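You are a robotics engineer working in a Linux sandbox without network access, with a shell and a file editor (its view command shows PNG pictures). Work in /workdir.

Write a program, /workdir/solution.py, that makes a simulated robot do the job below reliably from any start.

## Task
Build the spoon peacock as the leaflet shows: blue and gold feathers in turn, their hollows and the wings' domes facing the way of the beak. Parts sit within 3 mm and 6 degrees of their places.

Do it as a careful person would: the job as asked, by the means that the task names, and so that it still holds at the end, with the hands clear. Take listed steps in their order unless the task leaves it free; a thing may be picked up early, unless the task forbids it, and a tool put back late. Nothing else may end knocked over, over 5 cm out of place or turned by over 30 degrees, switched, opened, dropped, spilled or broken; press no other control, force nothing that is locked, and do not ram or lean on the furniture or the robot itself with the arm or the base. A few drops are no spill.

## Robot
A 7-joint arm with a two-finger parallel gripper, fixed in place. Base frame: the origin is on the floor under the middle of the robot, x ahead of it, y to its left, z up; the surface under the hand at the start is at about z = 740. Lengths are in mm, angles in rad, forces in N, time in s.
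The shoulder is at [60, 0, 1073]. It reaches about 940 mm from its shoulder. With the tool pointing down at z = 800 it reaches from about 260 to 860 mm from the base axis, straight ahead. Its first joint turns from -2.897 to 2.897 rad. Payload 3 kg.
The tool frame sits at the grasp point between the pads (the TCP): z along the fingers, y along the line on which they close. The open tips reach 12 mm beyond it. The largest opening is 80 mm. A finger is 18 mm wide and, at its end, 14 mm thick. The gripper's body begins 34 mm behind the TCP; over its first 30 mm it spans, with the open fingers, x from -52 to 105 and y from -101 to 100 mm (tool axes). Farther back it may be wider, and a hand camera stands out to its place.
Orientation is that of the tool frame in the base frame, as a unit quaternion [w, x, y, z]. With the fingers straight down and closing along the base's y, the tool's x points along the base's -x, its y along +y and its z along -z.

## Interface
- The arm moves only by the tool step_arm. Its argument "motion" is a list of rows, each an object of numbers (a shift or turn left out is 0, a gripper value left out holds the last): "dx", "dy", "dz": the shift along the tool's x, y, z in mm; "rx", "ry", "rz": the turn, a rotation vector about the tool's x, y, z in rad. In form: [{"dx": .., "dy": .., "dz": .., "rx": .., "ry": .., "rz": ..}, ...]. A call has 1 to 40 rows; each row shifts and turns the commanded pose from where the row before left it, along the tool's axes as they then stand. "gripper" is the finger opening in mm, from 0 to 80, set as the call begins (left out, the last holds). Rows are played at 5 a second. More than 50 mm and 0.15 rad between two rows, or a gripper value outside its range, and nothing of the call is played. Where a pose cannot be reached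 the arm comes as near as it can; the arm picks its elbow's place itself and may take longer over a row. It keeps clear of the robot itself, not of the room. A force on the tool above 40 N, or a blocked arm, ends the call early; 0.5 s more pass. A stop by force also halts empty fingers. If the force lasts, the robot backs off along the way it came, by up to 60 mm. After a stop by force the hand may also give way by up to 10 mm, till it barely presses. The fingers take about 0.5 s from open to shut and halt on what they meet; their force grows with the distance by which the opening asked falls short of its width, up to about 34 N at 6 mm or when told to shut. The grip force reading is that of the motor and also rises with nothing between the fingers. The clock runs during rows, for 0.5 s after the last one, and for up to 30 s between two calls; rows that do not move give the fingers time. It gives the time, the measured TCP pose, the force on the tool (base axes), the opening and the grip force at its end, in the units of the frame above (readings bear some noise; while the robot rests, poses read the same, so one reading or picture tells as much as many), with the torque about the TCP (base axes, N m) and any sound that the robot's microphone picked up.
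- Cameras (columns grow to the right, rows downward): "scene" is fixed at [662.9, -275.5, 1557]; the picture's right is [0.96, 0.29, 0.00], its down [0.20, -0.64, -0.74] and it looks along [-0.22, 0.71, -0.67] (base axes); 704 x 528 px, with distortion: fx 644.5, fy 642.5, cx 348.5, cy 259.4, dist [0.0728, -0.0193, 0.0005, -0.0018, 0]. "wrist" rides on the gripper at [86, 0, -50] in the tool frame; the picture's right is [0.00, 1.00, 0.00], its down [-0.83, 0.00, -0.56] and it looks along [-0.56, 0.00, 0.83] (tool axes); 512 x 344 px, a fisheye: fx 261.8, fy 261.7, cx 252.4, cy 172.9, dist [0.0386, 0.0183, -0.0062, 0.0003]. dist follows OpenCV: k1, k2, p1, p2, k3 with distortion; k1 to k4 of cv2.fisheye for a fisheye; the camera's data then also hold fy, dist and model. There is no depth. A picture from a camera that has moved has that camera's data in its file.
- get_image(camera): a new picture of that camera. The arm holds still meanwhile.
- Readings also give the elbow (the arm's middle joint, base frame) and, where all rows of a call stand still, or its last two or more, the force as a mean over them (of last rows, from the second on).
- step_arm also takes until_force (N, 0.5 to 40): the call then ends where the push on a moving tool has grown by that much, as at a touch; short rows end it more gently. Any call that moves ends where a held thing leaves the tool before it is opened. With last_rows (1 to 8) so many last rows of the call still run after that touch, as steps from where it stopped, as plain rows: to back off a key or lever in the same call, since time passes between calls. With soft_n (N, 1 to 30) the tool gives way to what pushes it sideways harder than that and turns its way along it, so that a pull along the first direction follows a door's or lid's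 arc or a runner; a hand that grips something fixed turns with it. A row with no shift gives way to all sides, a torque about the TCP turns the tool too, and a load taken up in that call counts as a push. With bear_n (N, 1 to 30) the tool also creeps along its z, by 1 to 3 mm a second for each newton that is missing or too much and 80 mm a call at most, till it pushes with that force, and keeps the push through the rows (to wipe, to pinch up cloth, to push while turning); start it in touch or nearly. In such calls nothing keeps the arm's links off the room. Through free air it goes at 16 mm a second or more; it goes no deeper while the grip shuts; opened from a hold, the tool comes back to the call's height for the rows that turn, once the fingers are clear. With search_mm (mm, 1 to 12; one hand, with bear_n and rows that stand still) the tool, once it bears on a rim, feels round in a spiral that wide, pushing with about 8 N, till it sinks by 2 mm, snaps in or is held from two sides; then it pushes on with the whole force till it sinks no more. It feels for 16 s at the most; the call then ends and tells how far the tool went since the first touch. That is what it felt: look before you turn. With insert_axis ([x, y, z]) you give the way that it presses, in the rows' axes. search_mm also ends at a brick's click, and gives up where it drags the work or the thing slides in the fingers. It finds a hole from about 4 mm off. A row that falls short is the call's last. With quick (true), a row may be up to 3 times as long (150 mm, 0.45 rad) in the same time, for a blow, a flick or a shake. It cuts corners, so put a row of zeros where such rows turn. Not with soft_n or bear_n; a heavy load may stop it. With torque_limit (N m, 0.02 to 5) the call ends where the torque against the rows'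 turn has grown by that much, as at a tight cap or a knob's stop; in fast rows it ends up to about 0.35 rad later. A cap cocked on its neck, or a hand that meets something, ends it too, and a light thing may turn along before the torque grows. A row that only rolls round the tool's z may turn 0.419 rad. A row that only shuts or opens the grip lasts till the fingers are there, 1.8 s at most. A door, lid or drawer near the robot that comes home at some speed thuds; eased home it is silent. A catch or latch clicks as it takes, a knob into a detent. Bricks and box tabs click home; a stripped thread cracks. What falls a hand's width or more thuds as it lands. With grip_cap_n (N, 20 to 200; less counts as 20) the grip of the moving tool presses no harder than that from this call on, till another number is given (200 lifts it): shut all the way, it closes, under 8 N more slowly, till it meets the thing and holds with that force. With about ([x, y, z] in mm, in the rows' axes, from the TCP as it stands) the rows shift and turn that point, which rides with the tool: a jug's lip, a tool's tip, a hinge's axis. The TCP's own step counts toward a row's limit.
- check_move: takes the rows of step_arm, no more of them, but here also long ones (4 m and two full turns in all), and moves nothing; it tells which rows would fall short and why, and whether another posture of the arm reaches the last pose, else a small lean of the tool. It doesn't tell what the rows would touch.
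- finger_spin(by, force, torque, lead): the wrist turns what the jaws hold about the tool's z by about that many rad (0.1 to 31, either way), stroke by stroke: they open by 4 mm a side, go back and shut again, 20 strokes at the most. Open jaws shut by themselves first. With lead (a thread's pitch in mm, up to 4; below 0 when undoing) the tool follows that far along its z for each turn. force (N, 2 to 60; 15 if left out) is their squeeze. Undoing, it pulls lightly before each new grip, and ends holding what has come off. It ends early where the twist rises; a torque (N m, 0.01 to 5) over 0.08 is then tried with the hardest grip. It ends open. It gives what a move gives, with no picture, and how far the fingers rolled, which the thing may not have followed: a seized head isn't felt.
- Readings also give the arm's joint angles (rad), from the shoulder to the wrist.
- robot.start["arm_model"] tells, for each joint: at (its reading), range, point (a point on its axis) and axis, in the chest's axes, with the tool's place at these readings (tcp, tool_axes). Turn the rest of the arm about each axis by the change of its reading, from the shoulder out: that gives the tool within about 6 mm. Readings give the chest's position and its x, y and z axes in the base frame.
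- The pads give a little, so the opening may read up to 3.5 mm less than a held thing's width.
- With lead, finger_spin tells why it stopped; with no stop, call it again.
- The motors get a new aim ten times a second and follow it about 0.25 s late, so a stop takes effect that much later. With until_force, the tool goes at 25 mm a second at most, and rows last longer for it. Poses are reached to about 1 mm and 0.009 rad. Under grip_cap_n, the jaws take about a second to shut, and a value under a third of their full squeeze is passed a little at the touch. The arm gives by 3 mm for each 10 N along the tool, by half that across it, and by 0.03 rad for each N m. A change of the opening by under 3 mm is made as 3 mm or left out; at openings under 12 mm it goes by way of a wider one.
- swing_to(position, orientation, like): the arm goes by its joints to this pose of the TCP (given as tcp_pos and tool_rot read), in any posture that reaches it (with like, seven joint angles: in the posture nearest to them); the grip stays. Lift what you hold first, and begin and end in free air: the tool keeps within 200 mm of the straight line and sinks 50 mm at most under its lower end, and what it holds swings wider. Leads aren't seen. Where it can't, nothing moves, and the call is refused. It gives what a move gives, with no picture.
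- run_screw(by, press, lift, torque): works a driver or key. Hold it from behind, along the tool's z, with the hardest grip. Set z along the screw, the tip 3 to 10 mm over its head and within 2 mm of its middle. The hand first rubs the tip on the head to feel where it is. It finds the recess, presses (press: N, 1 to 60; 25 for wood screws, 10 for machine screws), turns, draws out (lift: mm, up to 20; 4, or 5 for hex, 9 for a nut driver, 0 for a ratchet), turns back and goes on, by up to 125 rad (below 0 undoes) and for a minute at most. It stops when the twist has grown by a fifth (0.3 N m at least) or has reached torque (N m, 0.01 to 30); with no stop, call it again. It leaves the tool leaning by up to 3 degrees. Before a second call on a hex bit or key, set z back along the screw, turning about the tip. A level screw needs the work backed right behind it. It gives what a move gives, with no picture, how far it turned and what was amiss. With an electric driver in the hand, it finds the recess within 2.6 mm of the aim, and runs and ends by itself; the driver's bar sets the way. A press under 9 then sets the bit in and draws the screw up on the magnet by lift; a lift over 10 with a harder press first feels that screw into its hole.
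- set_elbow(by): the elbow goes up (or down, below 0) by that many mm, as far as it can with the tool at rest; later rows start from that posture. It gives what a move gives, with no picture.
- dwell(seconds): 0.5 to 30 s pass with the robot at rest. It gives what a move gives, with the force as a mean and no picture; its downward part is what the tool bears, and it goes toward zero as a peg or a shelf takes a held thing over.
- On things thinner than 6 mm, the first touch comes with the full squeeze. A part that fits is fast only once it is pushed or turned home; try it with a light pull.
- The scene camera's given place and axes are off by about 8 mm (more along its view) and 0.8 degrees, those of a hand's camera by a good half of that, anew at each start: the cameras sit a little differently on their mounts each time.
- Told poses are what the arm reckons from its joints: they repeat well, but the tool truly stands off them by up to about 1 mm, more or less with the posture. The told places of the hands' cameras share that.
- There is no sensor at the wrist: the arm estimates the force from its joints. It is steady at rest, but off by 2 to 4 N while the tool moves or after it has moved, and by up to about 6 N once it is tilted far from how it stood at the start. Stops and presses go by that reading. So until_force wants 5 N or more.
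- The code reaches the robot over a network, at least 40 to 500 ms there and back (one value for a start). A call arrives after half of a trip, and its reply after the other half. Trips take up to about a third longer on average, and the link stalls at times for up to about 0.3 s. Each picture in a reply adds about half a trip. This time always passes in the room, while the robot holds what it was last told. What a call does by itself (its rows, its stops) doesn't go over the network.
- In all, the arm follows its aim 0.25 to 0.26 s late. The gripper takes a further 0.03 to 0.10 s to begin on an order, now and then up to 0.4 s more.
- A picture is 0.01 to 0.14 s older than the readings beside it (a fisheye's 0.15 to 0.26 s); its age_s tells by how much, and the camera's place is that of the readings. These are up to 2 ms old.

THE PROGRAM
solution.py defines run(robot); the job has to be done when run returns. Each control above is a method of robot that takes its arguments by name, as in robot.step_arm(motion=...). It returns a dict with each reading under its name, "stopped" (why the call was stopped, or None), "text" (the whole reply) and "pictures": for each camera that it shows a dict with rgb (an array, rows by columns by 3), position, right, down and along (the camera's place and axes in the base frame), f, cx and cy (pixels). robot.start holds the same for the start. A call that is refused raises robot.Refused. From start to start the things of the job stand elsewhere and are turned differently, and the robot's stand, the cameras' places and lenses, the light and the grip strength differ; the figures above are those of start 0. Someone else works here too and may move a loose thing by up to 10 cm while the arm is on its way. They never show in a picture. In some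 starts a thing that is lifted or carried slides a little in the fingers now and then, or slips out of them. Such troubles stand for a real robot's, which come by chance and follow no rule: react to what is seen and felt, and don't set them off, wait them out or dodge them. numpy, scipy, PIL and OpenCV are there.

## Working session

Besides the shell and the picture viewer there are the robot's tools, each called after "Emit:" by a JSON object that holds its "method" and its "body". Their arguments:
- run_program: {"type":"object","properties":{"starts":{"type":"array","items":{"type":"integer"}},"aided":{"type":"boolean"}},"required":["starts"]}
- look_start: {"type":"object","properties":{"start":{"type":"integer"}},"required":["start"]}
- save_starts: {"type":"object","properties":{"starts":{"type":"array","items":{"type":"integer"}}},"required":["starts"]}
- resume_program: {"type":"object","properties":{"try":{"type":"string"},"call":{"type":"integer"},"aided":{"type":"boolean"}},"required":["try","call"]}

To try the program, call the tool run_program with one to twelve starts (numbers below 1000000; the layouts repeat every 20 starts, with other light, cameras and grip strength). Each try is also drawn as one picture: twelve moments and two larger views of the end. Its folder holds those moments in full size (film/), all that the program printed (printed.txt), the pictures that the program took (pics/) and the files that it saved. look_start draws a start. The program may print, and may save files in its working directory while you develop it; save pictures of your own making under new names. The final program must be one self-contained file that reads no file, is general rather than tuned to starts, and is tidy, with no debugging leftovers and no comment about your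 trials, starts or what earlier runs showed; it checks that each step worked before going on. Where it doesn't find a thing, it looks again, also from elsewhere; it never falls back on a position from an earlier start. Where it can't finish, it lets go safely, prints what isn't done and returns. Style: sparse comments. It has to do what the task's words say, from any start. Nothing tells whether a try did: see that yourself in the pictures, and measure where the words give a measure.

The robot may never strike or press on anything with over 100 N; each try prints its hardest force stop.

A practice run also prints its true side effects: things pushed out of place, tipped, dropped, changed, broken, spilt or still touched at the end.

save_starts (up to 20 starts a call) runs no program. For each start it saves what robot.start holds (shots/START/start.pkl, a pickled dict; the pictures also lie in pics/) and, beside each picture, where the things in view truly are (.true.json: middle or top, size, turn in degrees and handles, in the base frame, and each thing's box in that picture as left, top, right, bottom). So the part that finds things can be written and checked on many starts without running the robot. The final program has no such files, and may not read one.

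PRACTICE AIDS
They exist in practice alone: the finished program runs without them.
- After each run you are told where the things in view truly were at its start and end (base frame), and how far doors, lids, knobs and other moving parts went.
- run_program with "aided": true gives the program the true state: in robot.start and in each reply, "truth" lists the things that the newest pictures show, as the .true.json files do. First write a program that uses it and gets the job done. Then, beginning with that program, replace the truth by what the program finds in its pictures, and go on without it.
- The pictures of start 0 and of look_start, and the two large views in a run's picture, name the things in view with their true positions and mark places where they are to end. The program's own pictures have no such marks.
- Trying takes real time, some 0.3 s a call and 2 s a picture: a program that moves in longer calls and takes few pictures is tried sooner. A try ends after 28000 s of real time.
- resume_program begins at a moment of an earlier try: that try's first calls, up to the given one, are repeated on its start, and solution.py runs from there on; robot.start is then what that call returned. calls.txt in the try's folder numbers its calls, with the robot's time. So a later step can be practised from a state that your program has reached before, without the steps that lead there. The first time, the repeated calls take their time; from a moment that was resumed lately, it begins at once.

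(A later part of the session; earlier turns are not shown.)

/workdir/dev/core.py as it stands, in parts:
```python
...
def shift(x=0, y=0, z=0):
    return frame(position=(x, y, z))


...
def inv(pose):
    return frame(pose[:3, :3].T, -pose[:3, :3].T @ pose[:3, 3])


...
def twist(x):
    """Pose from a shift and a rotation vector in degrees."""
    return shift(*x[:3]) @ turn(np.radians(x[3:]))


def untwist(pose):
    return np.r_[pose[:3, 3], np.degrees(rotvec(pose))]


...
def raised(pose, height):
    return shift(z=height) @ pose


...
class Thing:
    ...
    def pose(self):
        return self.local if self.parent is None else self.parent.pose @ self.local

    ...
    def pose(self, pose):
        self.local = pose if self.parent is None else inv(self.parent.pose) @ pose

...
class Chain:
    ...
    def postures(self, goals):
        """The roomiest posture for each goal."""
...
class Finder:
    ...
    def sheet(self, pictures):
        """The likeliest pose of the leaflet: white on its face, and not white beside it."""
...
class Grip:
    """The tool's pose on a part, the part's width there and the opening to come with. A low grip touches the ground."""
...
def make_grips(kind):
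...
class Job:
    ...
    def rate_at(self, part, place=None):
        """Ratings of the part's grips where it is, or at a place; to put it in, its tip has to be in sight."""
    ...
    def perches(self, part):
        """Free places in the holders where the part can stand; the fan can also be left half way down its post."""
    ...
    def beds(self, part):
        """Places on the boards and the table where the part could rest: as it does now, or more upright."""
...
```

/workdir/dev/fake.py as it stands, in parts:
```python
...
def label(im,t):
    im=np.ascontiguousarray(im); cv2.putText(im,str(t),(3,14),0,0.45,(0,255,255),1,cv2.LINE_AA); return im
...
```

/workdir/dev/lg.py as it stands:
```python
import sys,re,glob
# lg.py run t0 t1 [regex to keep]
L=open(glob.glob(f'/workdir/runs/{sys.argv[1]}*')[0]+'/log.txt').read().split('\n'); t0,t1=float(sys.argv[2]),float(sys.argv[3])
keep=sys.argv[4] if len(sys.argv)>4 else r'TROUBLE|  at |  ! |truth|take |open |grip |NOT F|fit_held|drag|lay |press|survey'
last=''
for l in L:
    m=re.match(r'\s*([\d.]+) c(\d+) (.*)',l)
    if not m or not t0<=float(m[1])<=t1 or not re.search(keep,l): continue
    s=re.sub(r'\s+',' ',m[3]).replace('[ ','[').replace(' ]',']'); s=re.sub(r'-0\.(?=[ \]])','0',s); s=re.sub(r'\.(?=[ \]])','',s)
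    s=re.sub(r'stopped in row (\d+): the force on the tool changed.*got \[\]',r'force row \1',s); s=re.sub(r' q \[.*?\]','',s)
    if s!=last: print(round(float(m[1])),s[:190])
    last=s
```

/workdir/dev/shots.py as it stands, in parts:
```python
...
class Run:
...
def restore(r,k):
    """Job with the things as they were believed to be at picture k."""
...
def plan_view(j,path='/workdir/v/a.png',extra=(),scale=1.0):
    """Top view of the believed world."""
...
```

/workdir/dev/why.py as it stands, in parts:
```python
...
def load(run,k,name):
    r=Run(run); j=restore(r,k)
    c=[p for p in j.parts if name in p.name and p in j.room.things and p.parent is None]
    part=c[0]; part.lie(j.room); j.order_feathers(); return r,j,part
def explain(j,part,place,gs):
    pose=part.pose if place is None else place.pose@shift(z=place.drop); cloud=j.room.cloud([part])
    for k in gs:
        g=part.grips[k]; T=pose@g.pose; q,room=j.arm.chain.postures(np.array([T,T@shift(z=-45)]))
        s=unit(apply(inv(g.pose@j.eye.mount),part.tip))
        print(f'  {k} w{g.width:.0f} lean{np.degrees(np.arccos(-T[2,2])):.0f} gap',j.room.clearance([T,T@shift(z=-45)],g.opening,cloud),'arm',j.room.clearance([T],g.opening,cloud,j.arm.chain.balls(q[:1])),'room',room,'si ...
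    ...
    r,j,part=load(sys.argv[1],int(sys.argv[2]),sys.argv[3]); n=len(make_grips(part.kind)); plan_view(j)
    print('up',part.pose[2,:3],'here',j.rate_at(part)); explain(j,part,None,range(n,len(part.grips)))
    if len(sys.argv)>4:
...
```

```bash
cd /workdir/dev; f() { echo == $1; python lg.py 029_start$1 $2 $3 'lying|take |TROUBLE|grip [0-9n]|DROP|raked|set_plinth' | sed 's/\[.adva.*//; s/\[.set_pl.*//' | cut -c1-130 | head -$4; }; f 65 120 1300 9; f 70 120 1700 9; f 60 400 504 8; cat > t53.py <<'E'
from shots import *
import sys
ims=[]
for a in sys.argv[2:]:
    s,k=a.split(':'); r=Run(sys.argv[1]+'_start'+s); ims.append(label(np.ascontiguousarray((r.shots[int(k)]['data']['rgb'][...,::-1]*1.25).clip(0,255).astype(np.uint8)),a))
sheet(ims,3,'../v/a.png')
E
```

```text
== 65
131 DROP fan [618.6 -309.8 881.6] rel [153.9 95 141.8]
134 TROUBLE Slipped the fan slipped out of the fingers 
160  lying 28 [593.1 -263.1 747.5] 0.47 [0 -1 -0.1] truth [124 50 16.3] off [45.4 6.6 26.4] tilt 80 vs 94.2
178  lying 31 [562.5 -308.8 766.3] 0.47 [0 -1 -0.1] truth [124 50 16.3] off [50.2 8.7 29.8] tilt 80 vs 93.8
196  lying 34 [381.4 -558.6 786.6] 0.11 [0 0 1] truth [124 50 16.3] off [171.4 349.5 -26.1] tilt 80 vs 0.3
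211  lying 37 [691.3 -558.4 786.6] 0.16 [0 0 1] truth [124 50 16.3] off [346.5 185 -28.4] tilt 80 vs 1.0
225  lying 40 [423.8 -518.8 806.6] 0.1 [0 0 1] truth [124 50 16.3] off [-145.2 -303.9 -39.1] tilt 80 vs 2.5
240  lying 43 [576.2 -319.6 747.5] 0.42 [-0.1 -1 -0.1] truth [124 50 16.3] off [41.8 4.3 25.5] tilt 80 vs 94.8
292  lying 53 [269.9 -26.7 786.6] 0.14 [0 0 1] truth [123.8 49.3 16.5] off [-221 -325.6 -23.5] tilt 80 vs 1.2
== 70
130  grip 0 to plinth [0 38 68 0 0 0]
130 take fan 
148 DROP fan [394.3 397.4 925.4] rel [53 15.3 186.6]
150 TROUBLE Slipped the fan slipped out of the fingers 
176  lying 28 [371.1 365.4 775.1] 0.89 [0 -1 0] truth [64.5 -22.9 33.2] off [0.4 -0.1 -0.3] tilt 90 vs 89.8
176  grip 15 to None [457.8 376.9 750.3 -84.8 35.7 -35.7]
176 take fan 
225  lying 33 [471.6 390.9 746.4] 1.04 [0 -1 -0.1] truth [109.9 63.1 8.2] off [-0.3 -0.2 0.3] tilt 94 vs 93.7
225  grip 12 to None [457.8 376.9 750.3 -84.8 35.7 -35.7]
== 60
408  raked to [527.5 385.1 770.9]
419  lying 72 [509.7 384.7 765.5] 0.48 [0 -0.9 -0.5] truth [118.9 121.9 15.1] off [8.1 -10 35.3] tilt 81 vs 119.4
437  lying 75 [555.7 347.4 761.1] 0.54 [-0.2 -0.9 -0.3] truth [118.9 121.9 15.1] off [0.3 -5.1 33] tilt 81 vs 109.5
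469  lying 81 [542.8 394.5 747.5] 0.49 [-0.2 -0.9 -0.2] truth [118.9 121.9 15.1] off [-1.4 -3.6 33.2] tilt 81 vs 104.2
486  lying 84 [563.9 379.2 758.3] 0.61 [-0.2 -0.9 -0.3] truth [118.9 121.9 15.1] off [0 -2.1 32.9] tilt 81 vs 106.4
```

```bash
cd /workdir/dev; python t53.py 029 65:28 65:29 68:103 68:104 60:72 60:87 65:34 68:109 70:100
```

```text
(no output)
```

View /workdir/v/a.png

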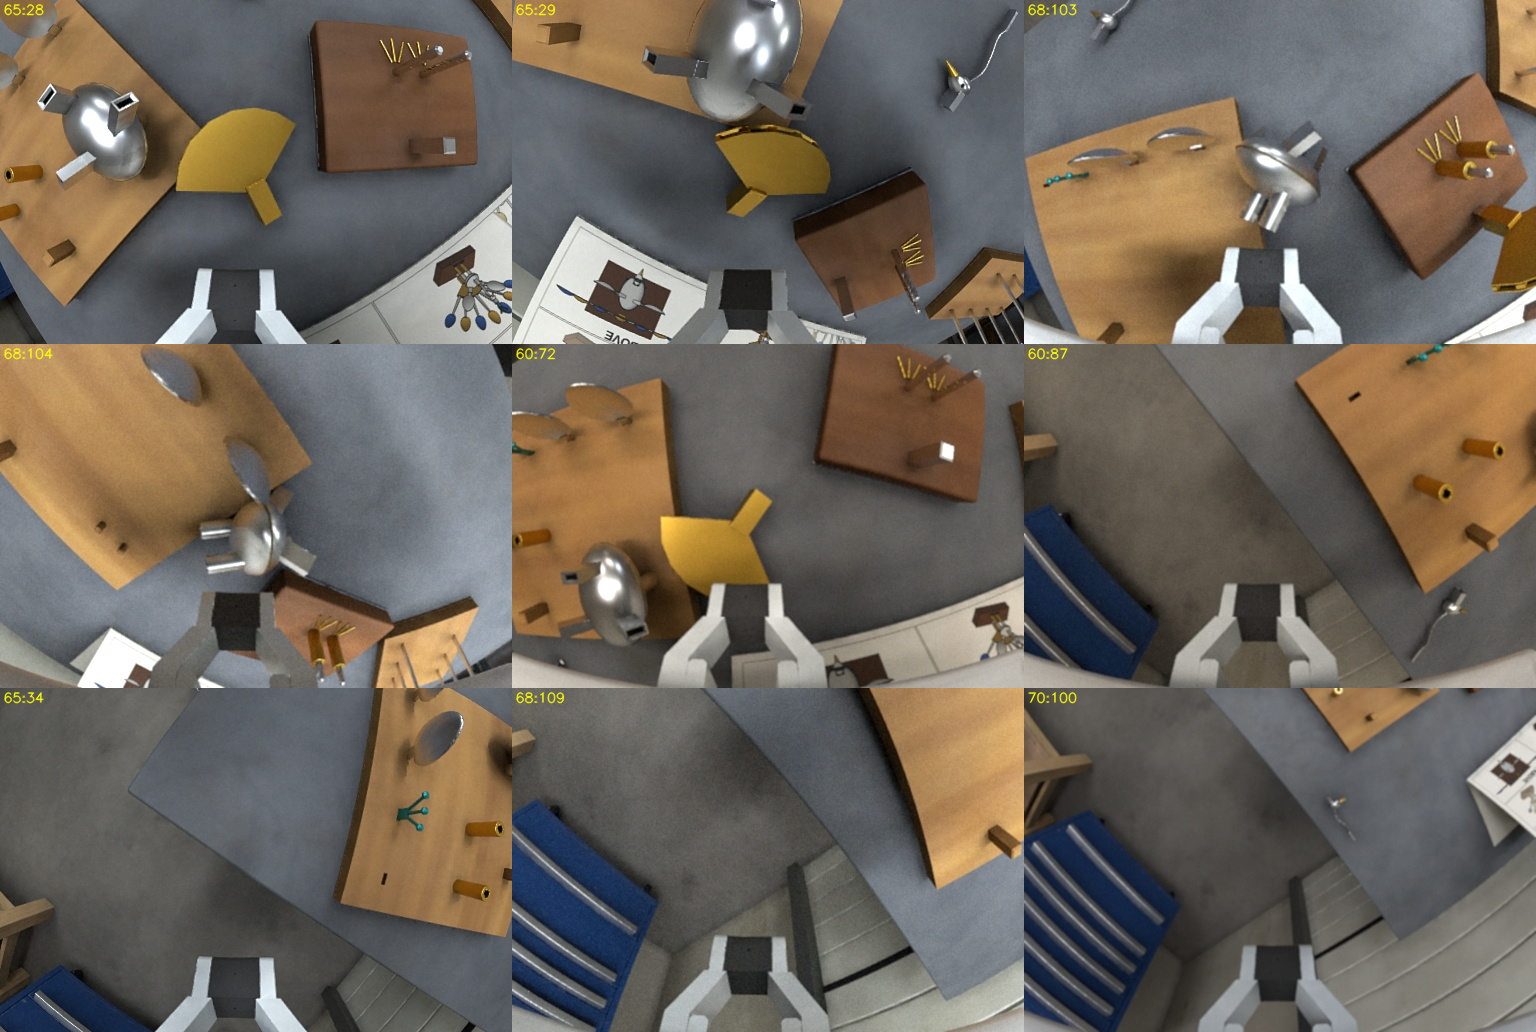

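```bash
cd /workdir/dev; export OMP_NUM_THREADS=1 OPENBLAS_NUM_THREADS=1; cat > t54.py <<'E'
from shots import *
import sys
for a in sys.argv[1:]:
    s,n=a.split(':'); r=Run('029_start'+s); out=[]
    for k,p in enumerate(r.shots):
        for name,P,held in p['things']:
            if name==n and not held and abs(P[2,2])<0.9:
                if not out or np.linalg.norm(P[:3,3]-out[-1][1])>5: out.append((k,P[:3,3].round()))
    print(a,[(k,*v.astype(int).tolist()) for k,v in out])
E
python t54.py 60:body 67:body 68:body 69:tube 62:crest 61:fan;  python lg.py 029_start67 1500 2300 'lying|take |TROUBLE|grip [0-9n]|DROP|raked|set_plinth| ! ' | sed 's/\[.adva.*//; s/\[.set_pl.*//' | cut -c1-130 | head -30
```

```text
60:body [(163, 547, 461, 756)]
67:body [(209, 601, 261, 757)]
68:body [(137, 881, 570, 754)]
69:tube [(270, 485, -54, 746), (281, 486, -65, 746), (292, 503, -77, 746), (297, 583, -127, 746), (302, 645, -228, 746), (307, 594, -126, 746), (312, 576, -138, 746), (317, 570, -126, 746), (322, 661, -205, 746), (327, 604, -102, 746), (332, 573, -120, 746), (346, 558, -138, 746), (351, 624, -112, 746), (356, 651, -156, 746), (361, 569, -72, 746), (372, 559, -86, 746), (383, 555, -98, 746), (388, 639, -183, 746), (393, 611, -143, 746), (398, 496, -167, 746), (403, 600, -108, 746), (408, 580, -123, 746), (413, 667, -206, 746), (418, 557, -163, 746), (423, 648, -92, 746), (428, 533, -124, 746), (433, 627, -199, 746), (438, 530, -131, 746)]
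62:crest [(301, 517, -192, 761), (309, 562, -124, 741), (314, 548, -92, 741), (322, 457, -216, 762), (338, 669, -88, 742), (343, 456, -215, 762)]
61:fan [(31, 595, -170, 772), (51, 676, -121, 757), (62, 637, -133, 773), (67, 628, -138, 773), (72, 606, -143, 773), (84, 602, -167, 773), (91, 630, -169, 748), (96, 664, -174, 748), (104, 633, -165, 748), (116, 599, -162, 748), (128, 535, -138, 748), (133, 520, -106, 748), (138, 517, -141, 748), (143, 524, -73, 748), (148, 516, -143, 748), (153, 525, -110, 748), (158, 511, -142, 748), (163, 527, -113, 748), (168, 518, -147, 748), (173, 516, -113, 748), (178, 515, -147, 748), (183, 531, -117, 748), (188, 510, -145, 748), (193, 526, -115, 748), (198, 513, -147, 748)]
1527 TROUBLE Moved the plinth did not get between the fingers 
1552 set_plinth
1552 take plinth 
1577  ! stopped in row 1: the force on the tool passed its limit at 40 N (the readings are from after the stop); the commanded pos
1580 TROUBLE Moved the plinth did not get between the fingers 
1606 set_plinth
1606 take plinth 
1636 TROUBLE Moved the plinth did not get between the fingers 
1660 set_plinth
1660 take plinth 
1688 TROUBLE Moved the plinth did not get between the fingers 
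1714 set_plinth
1714 take plinth 
1743 TROUBLE Moved the plinth did not get between the fingers 
1769 set_plinth
1769 take plinth 
1797 TROUBLE Moved the plinth did not get between the fingers 
1824 set_plinth
1824 take plinth 
1855 TROUBLE Moved the plinth did not get between the fingers 
1884 set_plinth
1884 take plinth 
1914 TROUBLE Moved the plinth did not get between the fingers 
1943 set_plinth
1943 take plinth 
1975 TROUBLE Moved the plinth did not get between the fingers 
2003 set_plinth
2003 take plinth 
2029  ! stopped in row 1: the force on the tool passed its limit at 40 N (the readings are from after the stop); the commanded pos
2032 TROUBLE Moved the plinth did not get between the fingers 
```

```bash
cd /workdir/dev; export OMP_NUM_THREADS=1 OPENBLAS_NUM_THREADS=1; sed -i 's/range(n,len(part.grips)))/[k for k in range(n,len(part.grips)) if len(part.grips)<45 or k%2])/' why.py; python why.py 029_start69 297 tube 2>&1 | tail -22;  python why.py 029_start60 163 body 2>&1 | tail -12; python why.py 029_start67 209 body 2>&1 | tail -12
```

```text
up [-0.16 -0.99 -0.  ] here [0.   0.   0.   0.   0.   0.   0.   0.   0.   0.   0.   0.   0.   0.   0.   0.55 0.55 0.55 0.55 0.55 0.   0.   0.  ]
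  15 w12 lean9 gap [ 0.83 30.  ] arm [0.83] room [0.75 0.72] sight 0.44
  16 w12 lean27 gap [ 0.83 30.  ] arm [0.83] room [1.06 1.12] sight 0.53
  17 w12 lean39 gap [ 0.83 30.  ] arm [0.83] room [0.95 0.95] sight 0.56
  18 w12 lean47 gap [ 0.83 30.  ] arm [0.83] room [0.85 0.82] sight 0.57
  19 w12 lean9 gap [ 0.83 30.  ] arm [0.83] room [0.76 0.72] sight 0.12
  20 w12 lean27 gap [ 0.83 11.03] arm [-45.94] room [0.23 0.28] sight 0.14
  21 w12 lean39 gap [0.83 5.58] arm [-40.66] room [-1. -1.] sight 0.12
  22 w12 lean47 gap [0.83 0.  ] arm [-25.01] room [-1. -1.] sight 0.12
None 4.508465528488159
up [ 0.75 -0.58  0.33] here [0. 0. 0. 0. 0. 0.]
  3 w68 lean35 gap [0. 0.] arm [0.] room [0.28 0.29] sight 0.32
  4 w68 lean35 gap [0. 0.] arm [0.] room [0.24 0.54] sight -0.07
  5 w68 lean42 gap [ 0.   25.37] arm [0.] room [0.18 0.18] sight 0.03
None 0.020437955856323242
up [-0.93  0.31  0.2 ] here [0.   0.   0.   0.   0.18 0.   0.   0.   0.   0.   0.  ]
  3 w69 lean18 gap [0.   9.96] arm [0.] room [0.93 0.89] sight 0.07
  4 w69 lean30 gap [ 0.88 21.45] arm [0.88] room [0.28 0.32] sight 0.08
  5 w69 lean41 gap [ 1.2  25.83] arm [1.2] room [-1. -1.] sight 0.07
  6 w69 lean49 gap [ 1.2  29.42] arm [1.2] room [-1. -1.] sight 0.07
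  7 w69 lean18 gap [ 0.   16.71] arm [0.] room [0.93 0.89] sight 0.47
  8 w69 lean30 gap [0.   4.65] arm [0.] room [1.   1.03] sight 0.57
  9 w69 lean41 gap [0. 0.] arm [-4.71] room [0.84 0.83] sight 0.60
  10 w69 lean49 gap [0. 0.] arm [-11.06] room [0.72 0.6 ] sight 0.62
None 2.1364364624023438
```

```bash
cd /workdir/dev; export OMP_NUM_THREADS=1 OPENBLAS_NUM_THREADS=1; cat > t55.py <<'E'
from why import *
r,j,part=load(sys.argv[1],int(sys.argv[2]),sys.argv[3])
print('seat',j.rate_at(part,part.seat))
print('perch',np.max([j.rate_at(part,p) for p in j.perches(part)],0))
B=j.beds(part); print(len(B)); 
for up in (0,1):
    b=[p for p in B if (p.pose[2,2]>.9)==up]; print('beds',up,len(b),np.max([j.rate_at(part,p) for p in b],0) if b else '')
plan_view(j)
E
python t55.py 029_start69 297 tube; python t55.py 029_start67 209 body
```

```text
seat [0.66 0.76 0.36 0.19 0.83 0.   0.72 0.7  0.26 0.   0.53 0.   0.67 0.83 0.2  0.   0.   0.   0.   0.   0.   0.   0.  ]
perch [0.89 0.79 0.79 0.89 0.79 0.78 0.88 0.79 0.78 0.89 0.79 0.79 0.89 0.79 0.79 0.   0.   0.   0.   0.   0.   0.   0.  ]
160
beds 0 80 [0.   0.   0.   0.   0.   0.   0.   0.   0.   0.   0.   0.   0.   0.   0.   0.99 0.99 0.99 0.99 0.99 0.99 0.99 0.99]
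beds 1 80 [1.   0.89 0.89 1.   0.89 0.89 1.   0.89 0.89 1.   0.89 0.89 1.   0.89 0.89 0.   0.   0.   0.   0.   0.   0.   0.55]
seat [1.   0.85 0.89 0.   0.   0.   0.   0.   0.   0.   0.  ]
perch [1.   0.   0.89 0.   0.   0.   0.   0.   0.   0.   0.  ]
103
beds 0 35 [0.   0.   0.   0.48 0.55 0.55 0.55 0.52 0.5  0.5  0.43]
beds 1 68 [1.   0.89 0.89 0.   0.   0.38 0.57 0.   0.   0.   0.  ]
```

```bash
cd /workdir/dev; f() { echo == $1; python lg.py 029_start$1 $2 $3 'lying|take |TROUBLE|grip [0-9n]|DROP|raked|set_plinth| not [0-9]' | sed 's/\[.adva.*//; s/\[.set_pl.*//; s/truth \[[^]]*\]//' | cut -c1-110 | head -$4; }; f 70 224 500 14; f 62 1500 2100 30; f 66 1500 2100 24
```

```text
== 70
225  lying 33 [471.6 390.9 746.4] 1.04 [0 -1 -0.1]  off [-0.3 -0.2 0.3] tilt 94 vs 93.7
225  grip 12 to None [457.8 376.9 750.3 -84.8 35.7 -35.7]
225 take fan 
274  lying 38 [471.1 390 746.4] 1.07 [0 -1 -0.1]  off [-0.7 -0.2 0.2] tilt 94 vs 93.8
274  grip 17 to plinth [0 38 68 0 0 0]
274 take fan 
298  grip 26 to plinth [0 38 68 0 0 0]
308 DROP fan [367.5 497.4 903.2] rel [-38.7 63.4 164.4]
311 TROUBLE Slipped the fan slipped out of the fingers 
339  lying 49 [373.5 445.6 747.5] 0.47 [0 -1 -0.1]  off [-18.5 -26.7 1.5] tilt 129 vs 93.8
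356  lying 52 [362.3 452.8 774.1] 0.5 [0 -1 -0.1]  off [-17.9 -26.2 1.8] tilt 129 vs 93.8
373  lying 55 [329.7 474.9 747.5] 0.55 [0 -1 -0.1]  off [-3 -27.2 4.1] tilt 129 vs 93.8
389  lying 58 [366.3 438.2 774] 0.5 [0 -1 -0.1]  off [-3.4 -27.4 6.1] tilt 129 vs 93.8
404  lying 61 [175.4 215.9 747.5] 0.31 [0 0 1]  off [56.7 -294.2 28.5] tilt 129 vs 1.6
== 62
1508  grip 25 to None [599.3 -208.2 767 107.8 34.2 -115.1]
1531  lying 269 [537.3 -240.9 767.5] 0.85 [-1 -0.1 0]  off [0.7 -1.6 -0.8] tilt 88 vs 87.5
1531  grip 6 to block [-75 -70 4 0 0 180]
1531 take neck 
1558  grip 25 to block [-75 -70 4 0 0 180]
1584  grip 1 to body [0 -21.9 53 0 0 0]
1584 take neck 
1627  grip 3 to neck [0 -4 88.5 0 0 0]
1627 take crest 
1646 DROP crest [512.9 -190.1 892.6] rel [226.1 -134.1 154.2]
1648 TROUBLE Slipped the crest slipped out of the fingers 
1671  lying 298 [548.6 -196.5 762.4] 1.11 [0 -1 0]  off [-1.4 -0.2 -0.2] tilt 88 vs 88.4
1671  grip 12 to neck [0 -4 88.5 0 0 0]
1671 take crest 
1688 DROP crest [616.1 -158.4 832.2] rel [220.3 -26.5 93.4]
1691 TROUBLE Slipped the crest slipped out of the fingers 
1716  lying 306 [595.6 -128.4 742.4] 0.99 [0 -1 0]  off [-1.1 0.2 -0.5] tilt 88 vs 88.2
1716  grip none
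1716 set_plinth
1748  raked to [548.8 -92.7 741.5]
1765  lying 311 [580.5 -97 742.6] 0.97 [0 -1 0]  off [-1.4 -0.2 0.4] tilt 88 vs 88.4
1765  grip 12 to neck [0 -4 88.5 0 0 0]
1765 take crest 
1789  grip 22 to None [456.1 -214.3 765.3 -61.7 79.9 -79.9]
1811  lying 319 [488.2 -223.1 762] 1.11 [0 -1 0]  off [-1.1 0.3 0.2] tilt 88 vs 88.9
1811  grip 12 to neck [0 -4 88.5 0 0 0]
1811 take crest 
1833  grip 22 to None [456.1 -214.3 765.3 -61.7 79.9 -79.9]
1855  lying 327 [487 -222.2 762] 1.1 [0 -1 0]  off [-0.9 -0.2 0.6] tilt 88 vs 88.4
1855  grip 12 to neck [0 -4 88.5 0 0 0]
== 66
1505  lying 224 [714.9 428.9 743] 1.07 [0 1 0]  off [-0.5 0.3 -0.4] tilt 90 vs 89.8
1505  grip none
1505 set_plinth
1535  raked to [634.2 490.1 748.1]
1547  lying 229 [648.4 443.7 746.3] 1.17 [0.1 1 0.1]  off [-0.3 0.2 -0.6] tilt 82 vs 82.1
1547  grip 8 to block [-75 -70 4 0 0 180]
1547 take wing 
1572  open 0.0 not 36.627450686264105
1575 TROUBLE Trouble the wing did not get between the fingers 
1591  lying 234 [649 444.2 746.4] 1.18 [0.1 1 0.1]  off [-0.1 0 -0.5] tilt 82 vs 82.1
1591  grip 7 to block [-75 -70 4 0 0 180]
1591 take wing 
1628  grip 23 to block [-75 -70 4 0 0 180]
1644 TROUBLE Trouble the wing did not go in 
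1653  grip 23 to block [-75 -70 4 0 0 180]
1693  grip 3 to body [-16.3 12.1 50.5 0 -45 0]
1693 take wing 
1760  grip 10 to body [0 -21.9 53 0 0 0]
1760 take neck 
1788 DROP neck [534.1 380.4 977.8] rel [97.4 -35.2 238.9]
1791 TROUBLE Slipped the neck slipped out of the fingers 
1817  lying 272 [542 291.4 767.6] 0.76 [-0.9 0.4 -0.3]  off [1.5 0.4 -1] tilt 105 vs 105.8
1817  grip none
1851  raked to [534.5 294.2 775.9]
```

```bash
cd /workdir/dev; export OMP_NUM_THREADS=1 OPENBLAS_NUM_THREADS=1; python lg.py 029_start62 1765 1790 'open|truth' | cut -c1-200; cat > t56.py <<'E'
from why import *
r,j,part=load('029_start62',314,'crest'); n=len(make_grips('crest'))
print(j.rate_at(part,part.seat)); explain(j,part,part.seat,[11,12,13])
j2=restore(r,319-1); p=j2.arm.held; print(p.name,untwist(p.local@part.grips[12].pose))
E
python t56.py; python lg.py 029_start66 1547 1575 | cut -c1-200;  python lg.py 029_start67 1197 1330 'grip|TROUBLE|at \[|creep|open' | cut -c1-160
```

```text
1765  lying 311 [580.5 -97 742.6] 0.97 [0 -1 0] truth [149.2 -51.9 3.3] off [-1.4 -0.2 0.4] tilt 88 vs 88.4
1765  [548.5 -92.3 741 -63.7 74.6 -77] truth [149.2 -51.9 3.3] off [-1.4 -0.2 0.4] tilt 88 vs 88.4
1777  ! force row 8 F [0.7, 3.0, 0.6] open 39.9
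1781  open 25.5 err [0.2 0 -1.2 0 -0.3 0] F [1.1 3.2 -0.2]
1789  truth [92.3 166.1 216.6] off [-1.2 -0.2 0.1] tilt 19 vs 18.5 open 25.5 vs grip [0.5 0.1 -1 0.3 -0.9 -0.1]
[0.95 0.72 0.72 0.95 0.72 0.42 0.   0.   0.   0.   0.   0.28 0.63 0.34 0.   0.   0.   0.   0.   0.   0.36 0.15]
  11 w27 lean66 gap [21.02 30.  ] arm [21.02] room [0.14 0.17] sight -0.03
  12 w27 lean53 gap [23.68 30.  ] arm [23.68] room [0.37 0.31] sight -0.03
  13 w27 lean45 gap [25.72 30.  ] arm [25.72] room [0.17 0.21] sight -0.02
crest [ 0.18 -0.   -1.17  0.   -0.26  0.  ]
1547  lying 229 [648.4 443.7 746.3] 1.17 [0.1 1 0.1] truth [105.4 96.4 4.4] off [-0.3 0.2 -0.6] tilt 82 vs 82.1
1547  [635.9 490.9 741.8 82.4 5.8 19.2] truth [105.4 96.4 4.4] off [-0.3 0.2 -0.6] tilt 82 vs 82.1
1547  grip 8 to block [-75 -70 4 0 0 180]
1547 take wing 
1567  ! force row 7 F [0.6, 0.6, 0.5] open 49.7
1572  open 0.0 not 36.627450686264105
1575 TROUBLE Trouble the wing did not get between the fingers ['advance', 'pick2', 'pick', 'take2', 'take'] [653.4 413.9 793.8]
1226  creep [0.2 0.1 0.1] [-0.1 0 0.1]
1226  ! force row 5 F [-0.1, 0.7, 0.0] open 11.2
1228  at [-0.1 -0.4 53.3 -0.2 -0.2 -0.1] F [-0.7 0 0]
1230 TROUBLE Trouble the tube did not go in ['advance', 'insert'] [547.4 386.1 876.6]
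1254  truth [-226.1 101 143.4] off [-0.3 0.2 -1] tilt 171 vs 13.3 open 11.2 vs grip [1.5 0.3 0.3 0.2 -0.6 -0.2]
1254  grip none
1271  creep [-0.1 -0.5 -0.2] [0.2 -0.6 0.2] [0.2 -0.6 0.2] [0.7 0.3 -0.4] [-0.2 0.6 -0.1] [-0.2 0.6 -0.1]
1271  ! force row 5 F [-1.5, 1.6, 2.5] open 11.2
1272  at [0.4 0.1 52.9 -0.1 0.1 0.2] F [-1.8 -1.2 2.5]
1275 TROUBLE Trouble the tube did not go in ['advance', 'insert'] [548 386.1 877.1]
1282  truth [-225.2 102.2 143.3] off [0.4 0.4 -0.8] tilt 171 vs 11.9 open 11.2 vs grip [1.5 0.1 0.5 -0.1 -1.9 0]
1282  grip none
1298  creep [0.5 -0.3 0] [0.4 -0.3 0.1] [0.4 -0.3 0.1] [-0.2 0.3 0.5] [-0.8 0.2 -0.4] [-0.1 0.2 0.4]
1301  at [0 -0.4 46.2 0.3 0.1 0.1] F [0.7 -2.2 2]
1303  at [-0.7 -2.7 37.7 0.3 0.1 0] F [0 -0.3 5.3]
1304  at [-0.8 -2.6 34.8 0.4 0 -0.2] F [-1.3 1.1 4.2]
1317  grip 6 to plinth [12 -16 28 0 0 0]
```

```bash
cd /workdir/dev; export OMP_NUM_THREADS=1 OPENBLAS_NUM_THREADS=1; cat >> t56.py <<'E'
for e in ([0,0,0,0,0,0],[.5,.1,-1,.3,-.9,-.1],[.2,0,-1.2,0,-.3,0]):
    part.grips.append(Grip(inv(twist(np.array(e,float))@inv(part.grips[12].pose)),27,40)); print(j.rate_at(part,part.seat)[-1]); explain(j,part,part.seat,[len(part.grips)-1])
    T=part.seat.pose@part.grips[-1].pose; print(j.arm.chain.postures(np.array([T,T@shift(z=-45),raised(T,39.5)])))
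E
python t56.py | tail -15
```

```text
0.6250757464944101
  22 w27 lean53 gap [23.68 30.  ] arm [23.68] room [0.37 0.31] sight -0.03
(array([[ 1.31, -0.94, -1.48,  2.67, -2.31,  0.46,  1.43],
       [ 1.04, -0.74, -1.24,  2.72, -2.3 ,  0.25,  1.58],
       [ 1.17, -0.71, -1.3 ,  2.63, -2.21,  0.26,  1.53]]), array([0.37, 0.31, 0.41]))
0.0
  23 w27 lean52 gap [23.11 30.  ] arm [23.11] room [0.38 0.03] sight -0.03
(array([[ 1.32, -0.92, -1.49,  2.66, -2.28,  0.44,  1.41],
       [-0.05, -0.22, -0.09,  2.97, -0.57, -0.55,  0.25],
       [-0.04, -0.17, -0.07,  2.86, -0.58, -0.49,  0.3 ]]), array([0.38, 0.03, 0.08]))
0.6356477192820291
  24 w27 lean53 gap [22.92 30.  ] arm [22.92] room [0.37 0.32] sight -0.03
(array([[ 1.32, -0.94, -1.49,  2.66, -2.3 ,  0.46,  1.42],
       [ 1.04, -0.73, -1.24,  2.72, -2.29,  0.24,  1.58],
       [ 1.18, -0.7 , -1.3 ,  2.62, -2.21,  0.25,  1.53]]), array([0.37, 0.32, 0.42]))
```

```bash
cd /workdir; wc -l src/*.py dev/*.py | tail -80
```

```text
    30 dev/fitneck.py
     5 dev/l10.py
    21 dev/lay.py
    12 dev/lg.py
    15 dev/lyings.py
    19 dev/pinches.py
    19 dev/refind.py
     3 dev/run1.py
    39 dev/run2.py
    40 dev/run3.py
    46 dev/shapefit.py
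    18 dev/sheet.py
    47 dev/shots.py
     5 dev/show.py
    78 dev/sim.py
    30 dev/simdrop.py
    15 dev/smoke.py
     8 dev/smoke2.py
    10 dev/survey.py
    16 dev/survey2.py
    10 dev/t1.py
    20 dev/t10.py
    16 dev/t11.py
     6 dev/t12.py
     7 dev/t13.py
    13 dev/t14.py
    19 dev/t15.py
    11 dev/t16.py
    26 dev/t17.py
    10 dev/t18.py
     9 dev/t19.py
     7 dev/t2.py
    11 dev/t20.py
    21 dev/t21.py
    36 dev/t22.py
    37 dev/t23.py
     9 dev/t24.py
     9 dev/t25.py
     8 dev/t26.py
    29 dev/t27.py
    15 dev/t28.py
    17 dev/t29.py
    23 dev/t3.py
    19 dev/t30.py
    17 dev/t31.py
    17 dev/t32.py
     5 dev/t33.py
    16 dev/t34.py
    16 dev/t35.py
     8 dev/t36.py
     6 dev/t37.py
    18 dev/t38.py
    17 dev/t39.py
    13 dev/t4.py
    10 dev/t40.py
    17 dev/t41.py
    27 dev/t42.py
    14 dev/t43.py
    18 dev/t44.py
    13 dev/t45.py
    23 dev/t46.py
     9 dev/t47.py
     8 dev/t48.py
     5 dev/t49.py
    39 dev/t5.py
     9 dev/t50.py
    13 dev/t51.py
    14 dev/t52.py
     6 dev/t53.py
     9 dev/t54.py
     8 dev/t55.py
     7 dev/t56.py
    20 dev/t6.py
    25 dev/t7.py
    16 dev/t8.py
    13 dev/t9.py
   110 dev/vis.py
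    20 dev/why.py
    15 dev/worlds.py
  6026 total
```

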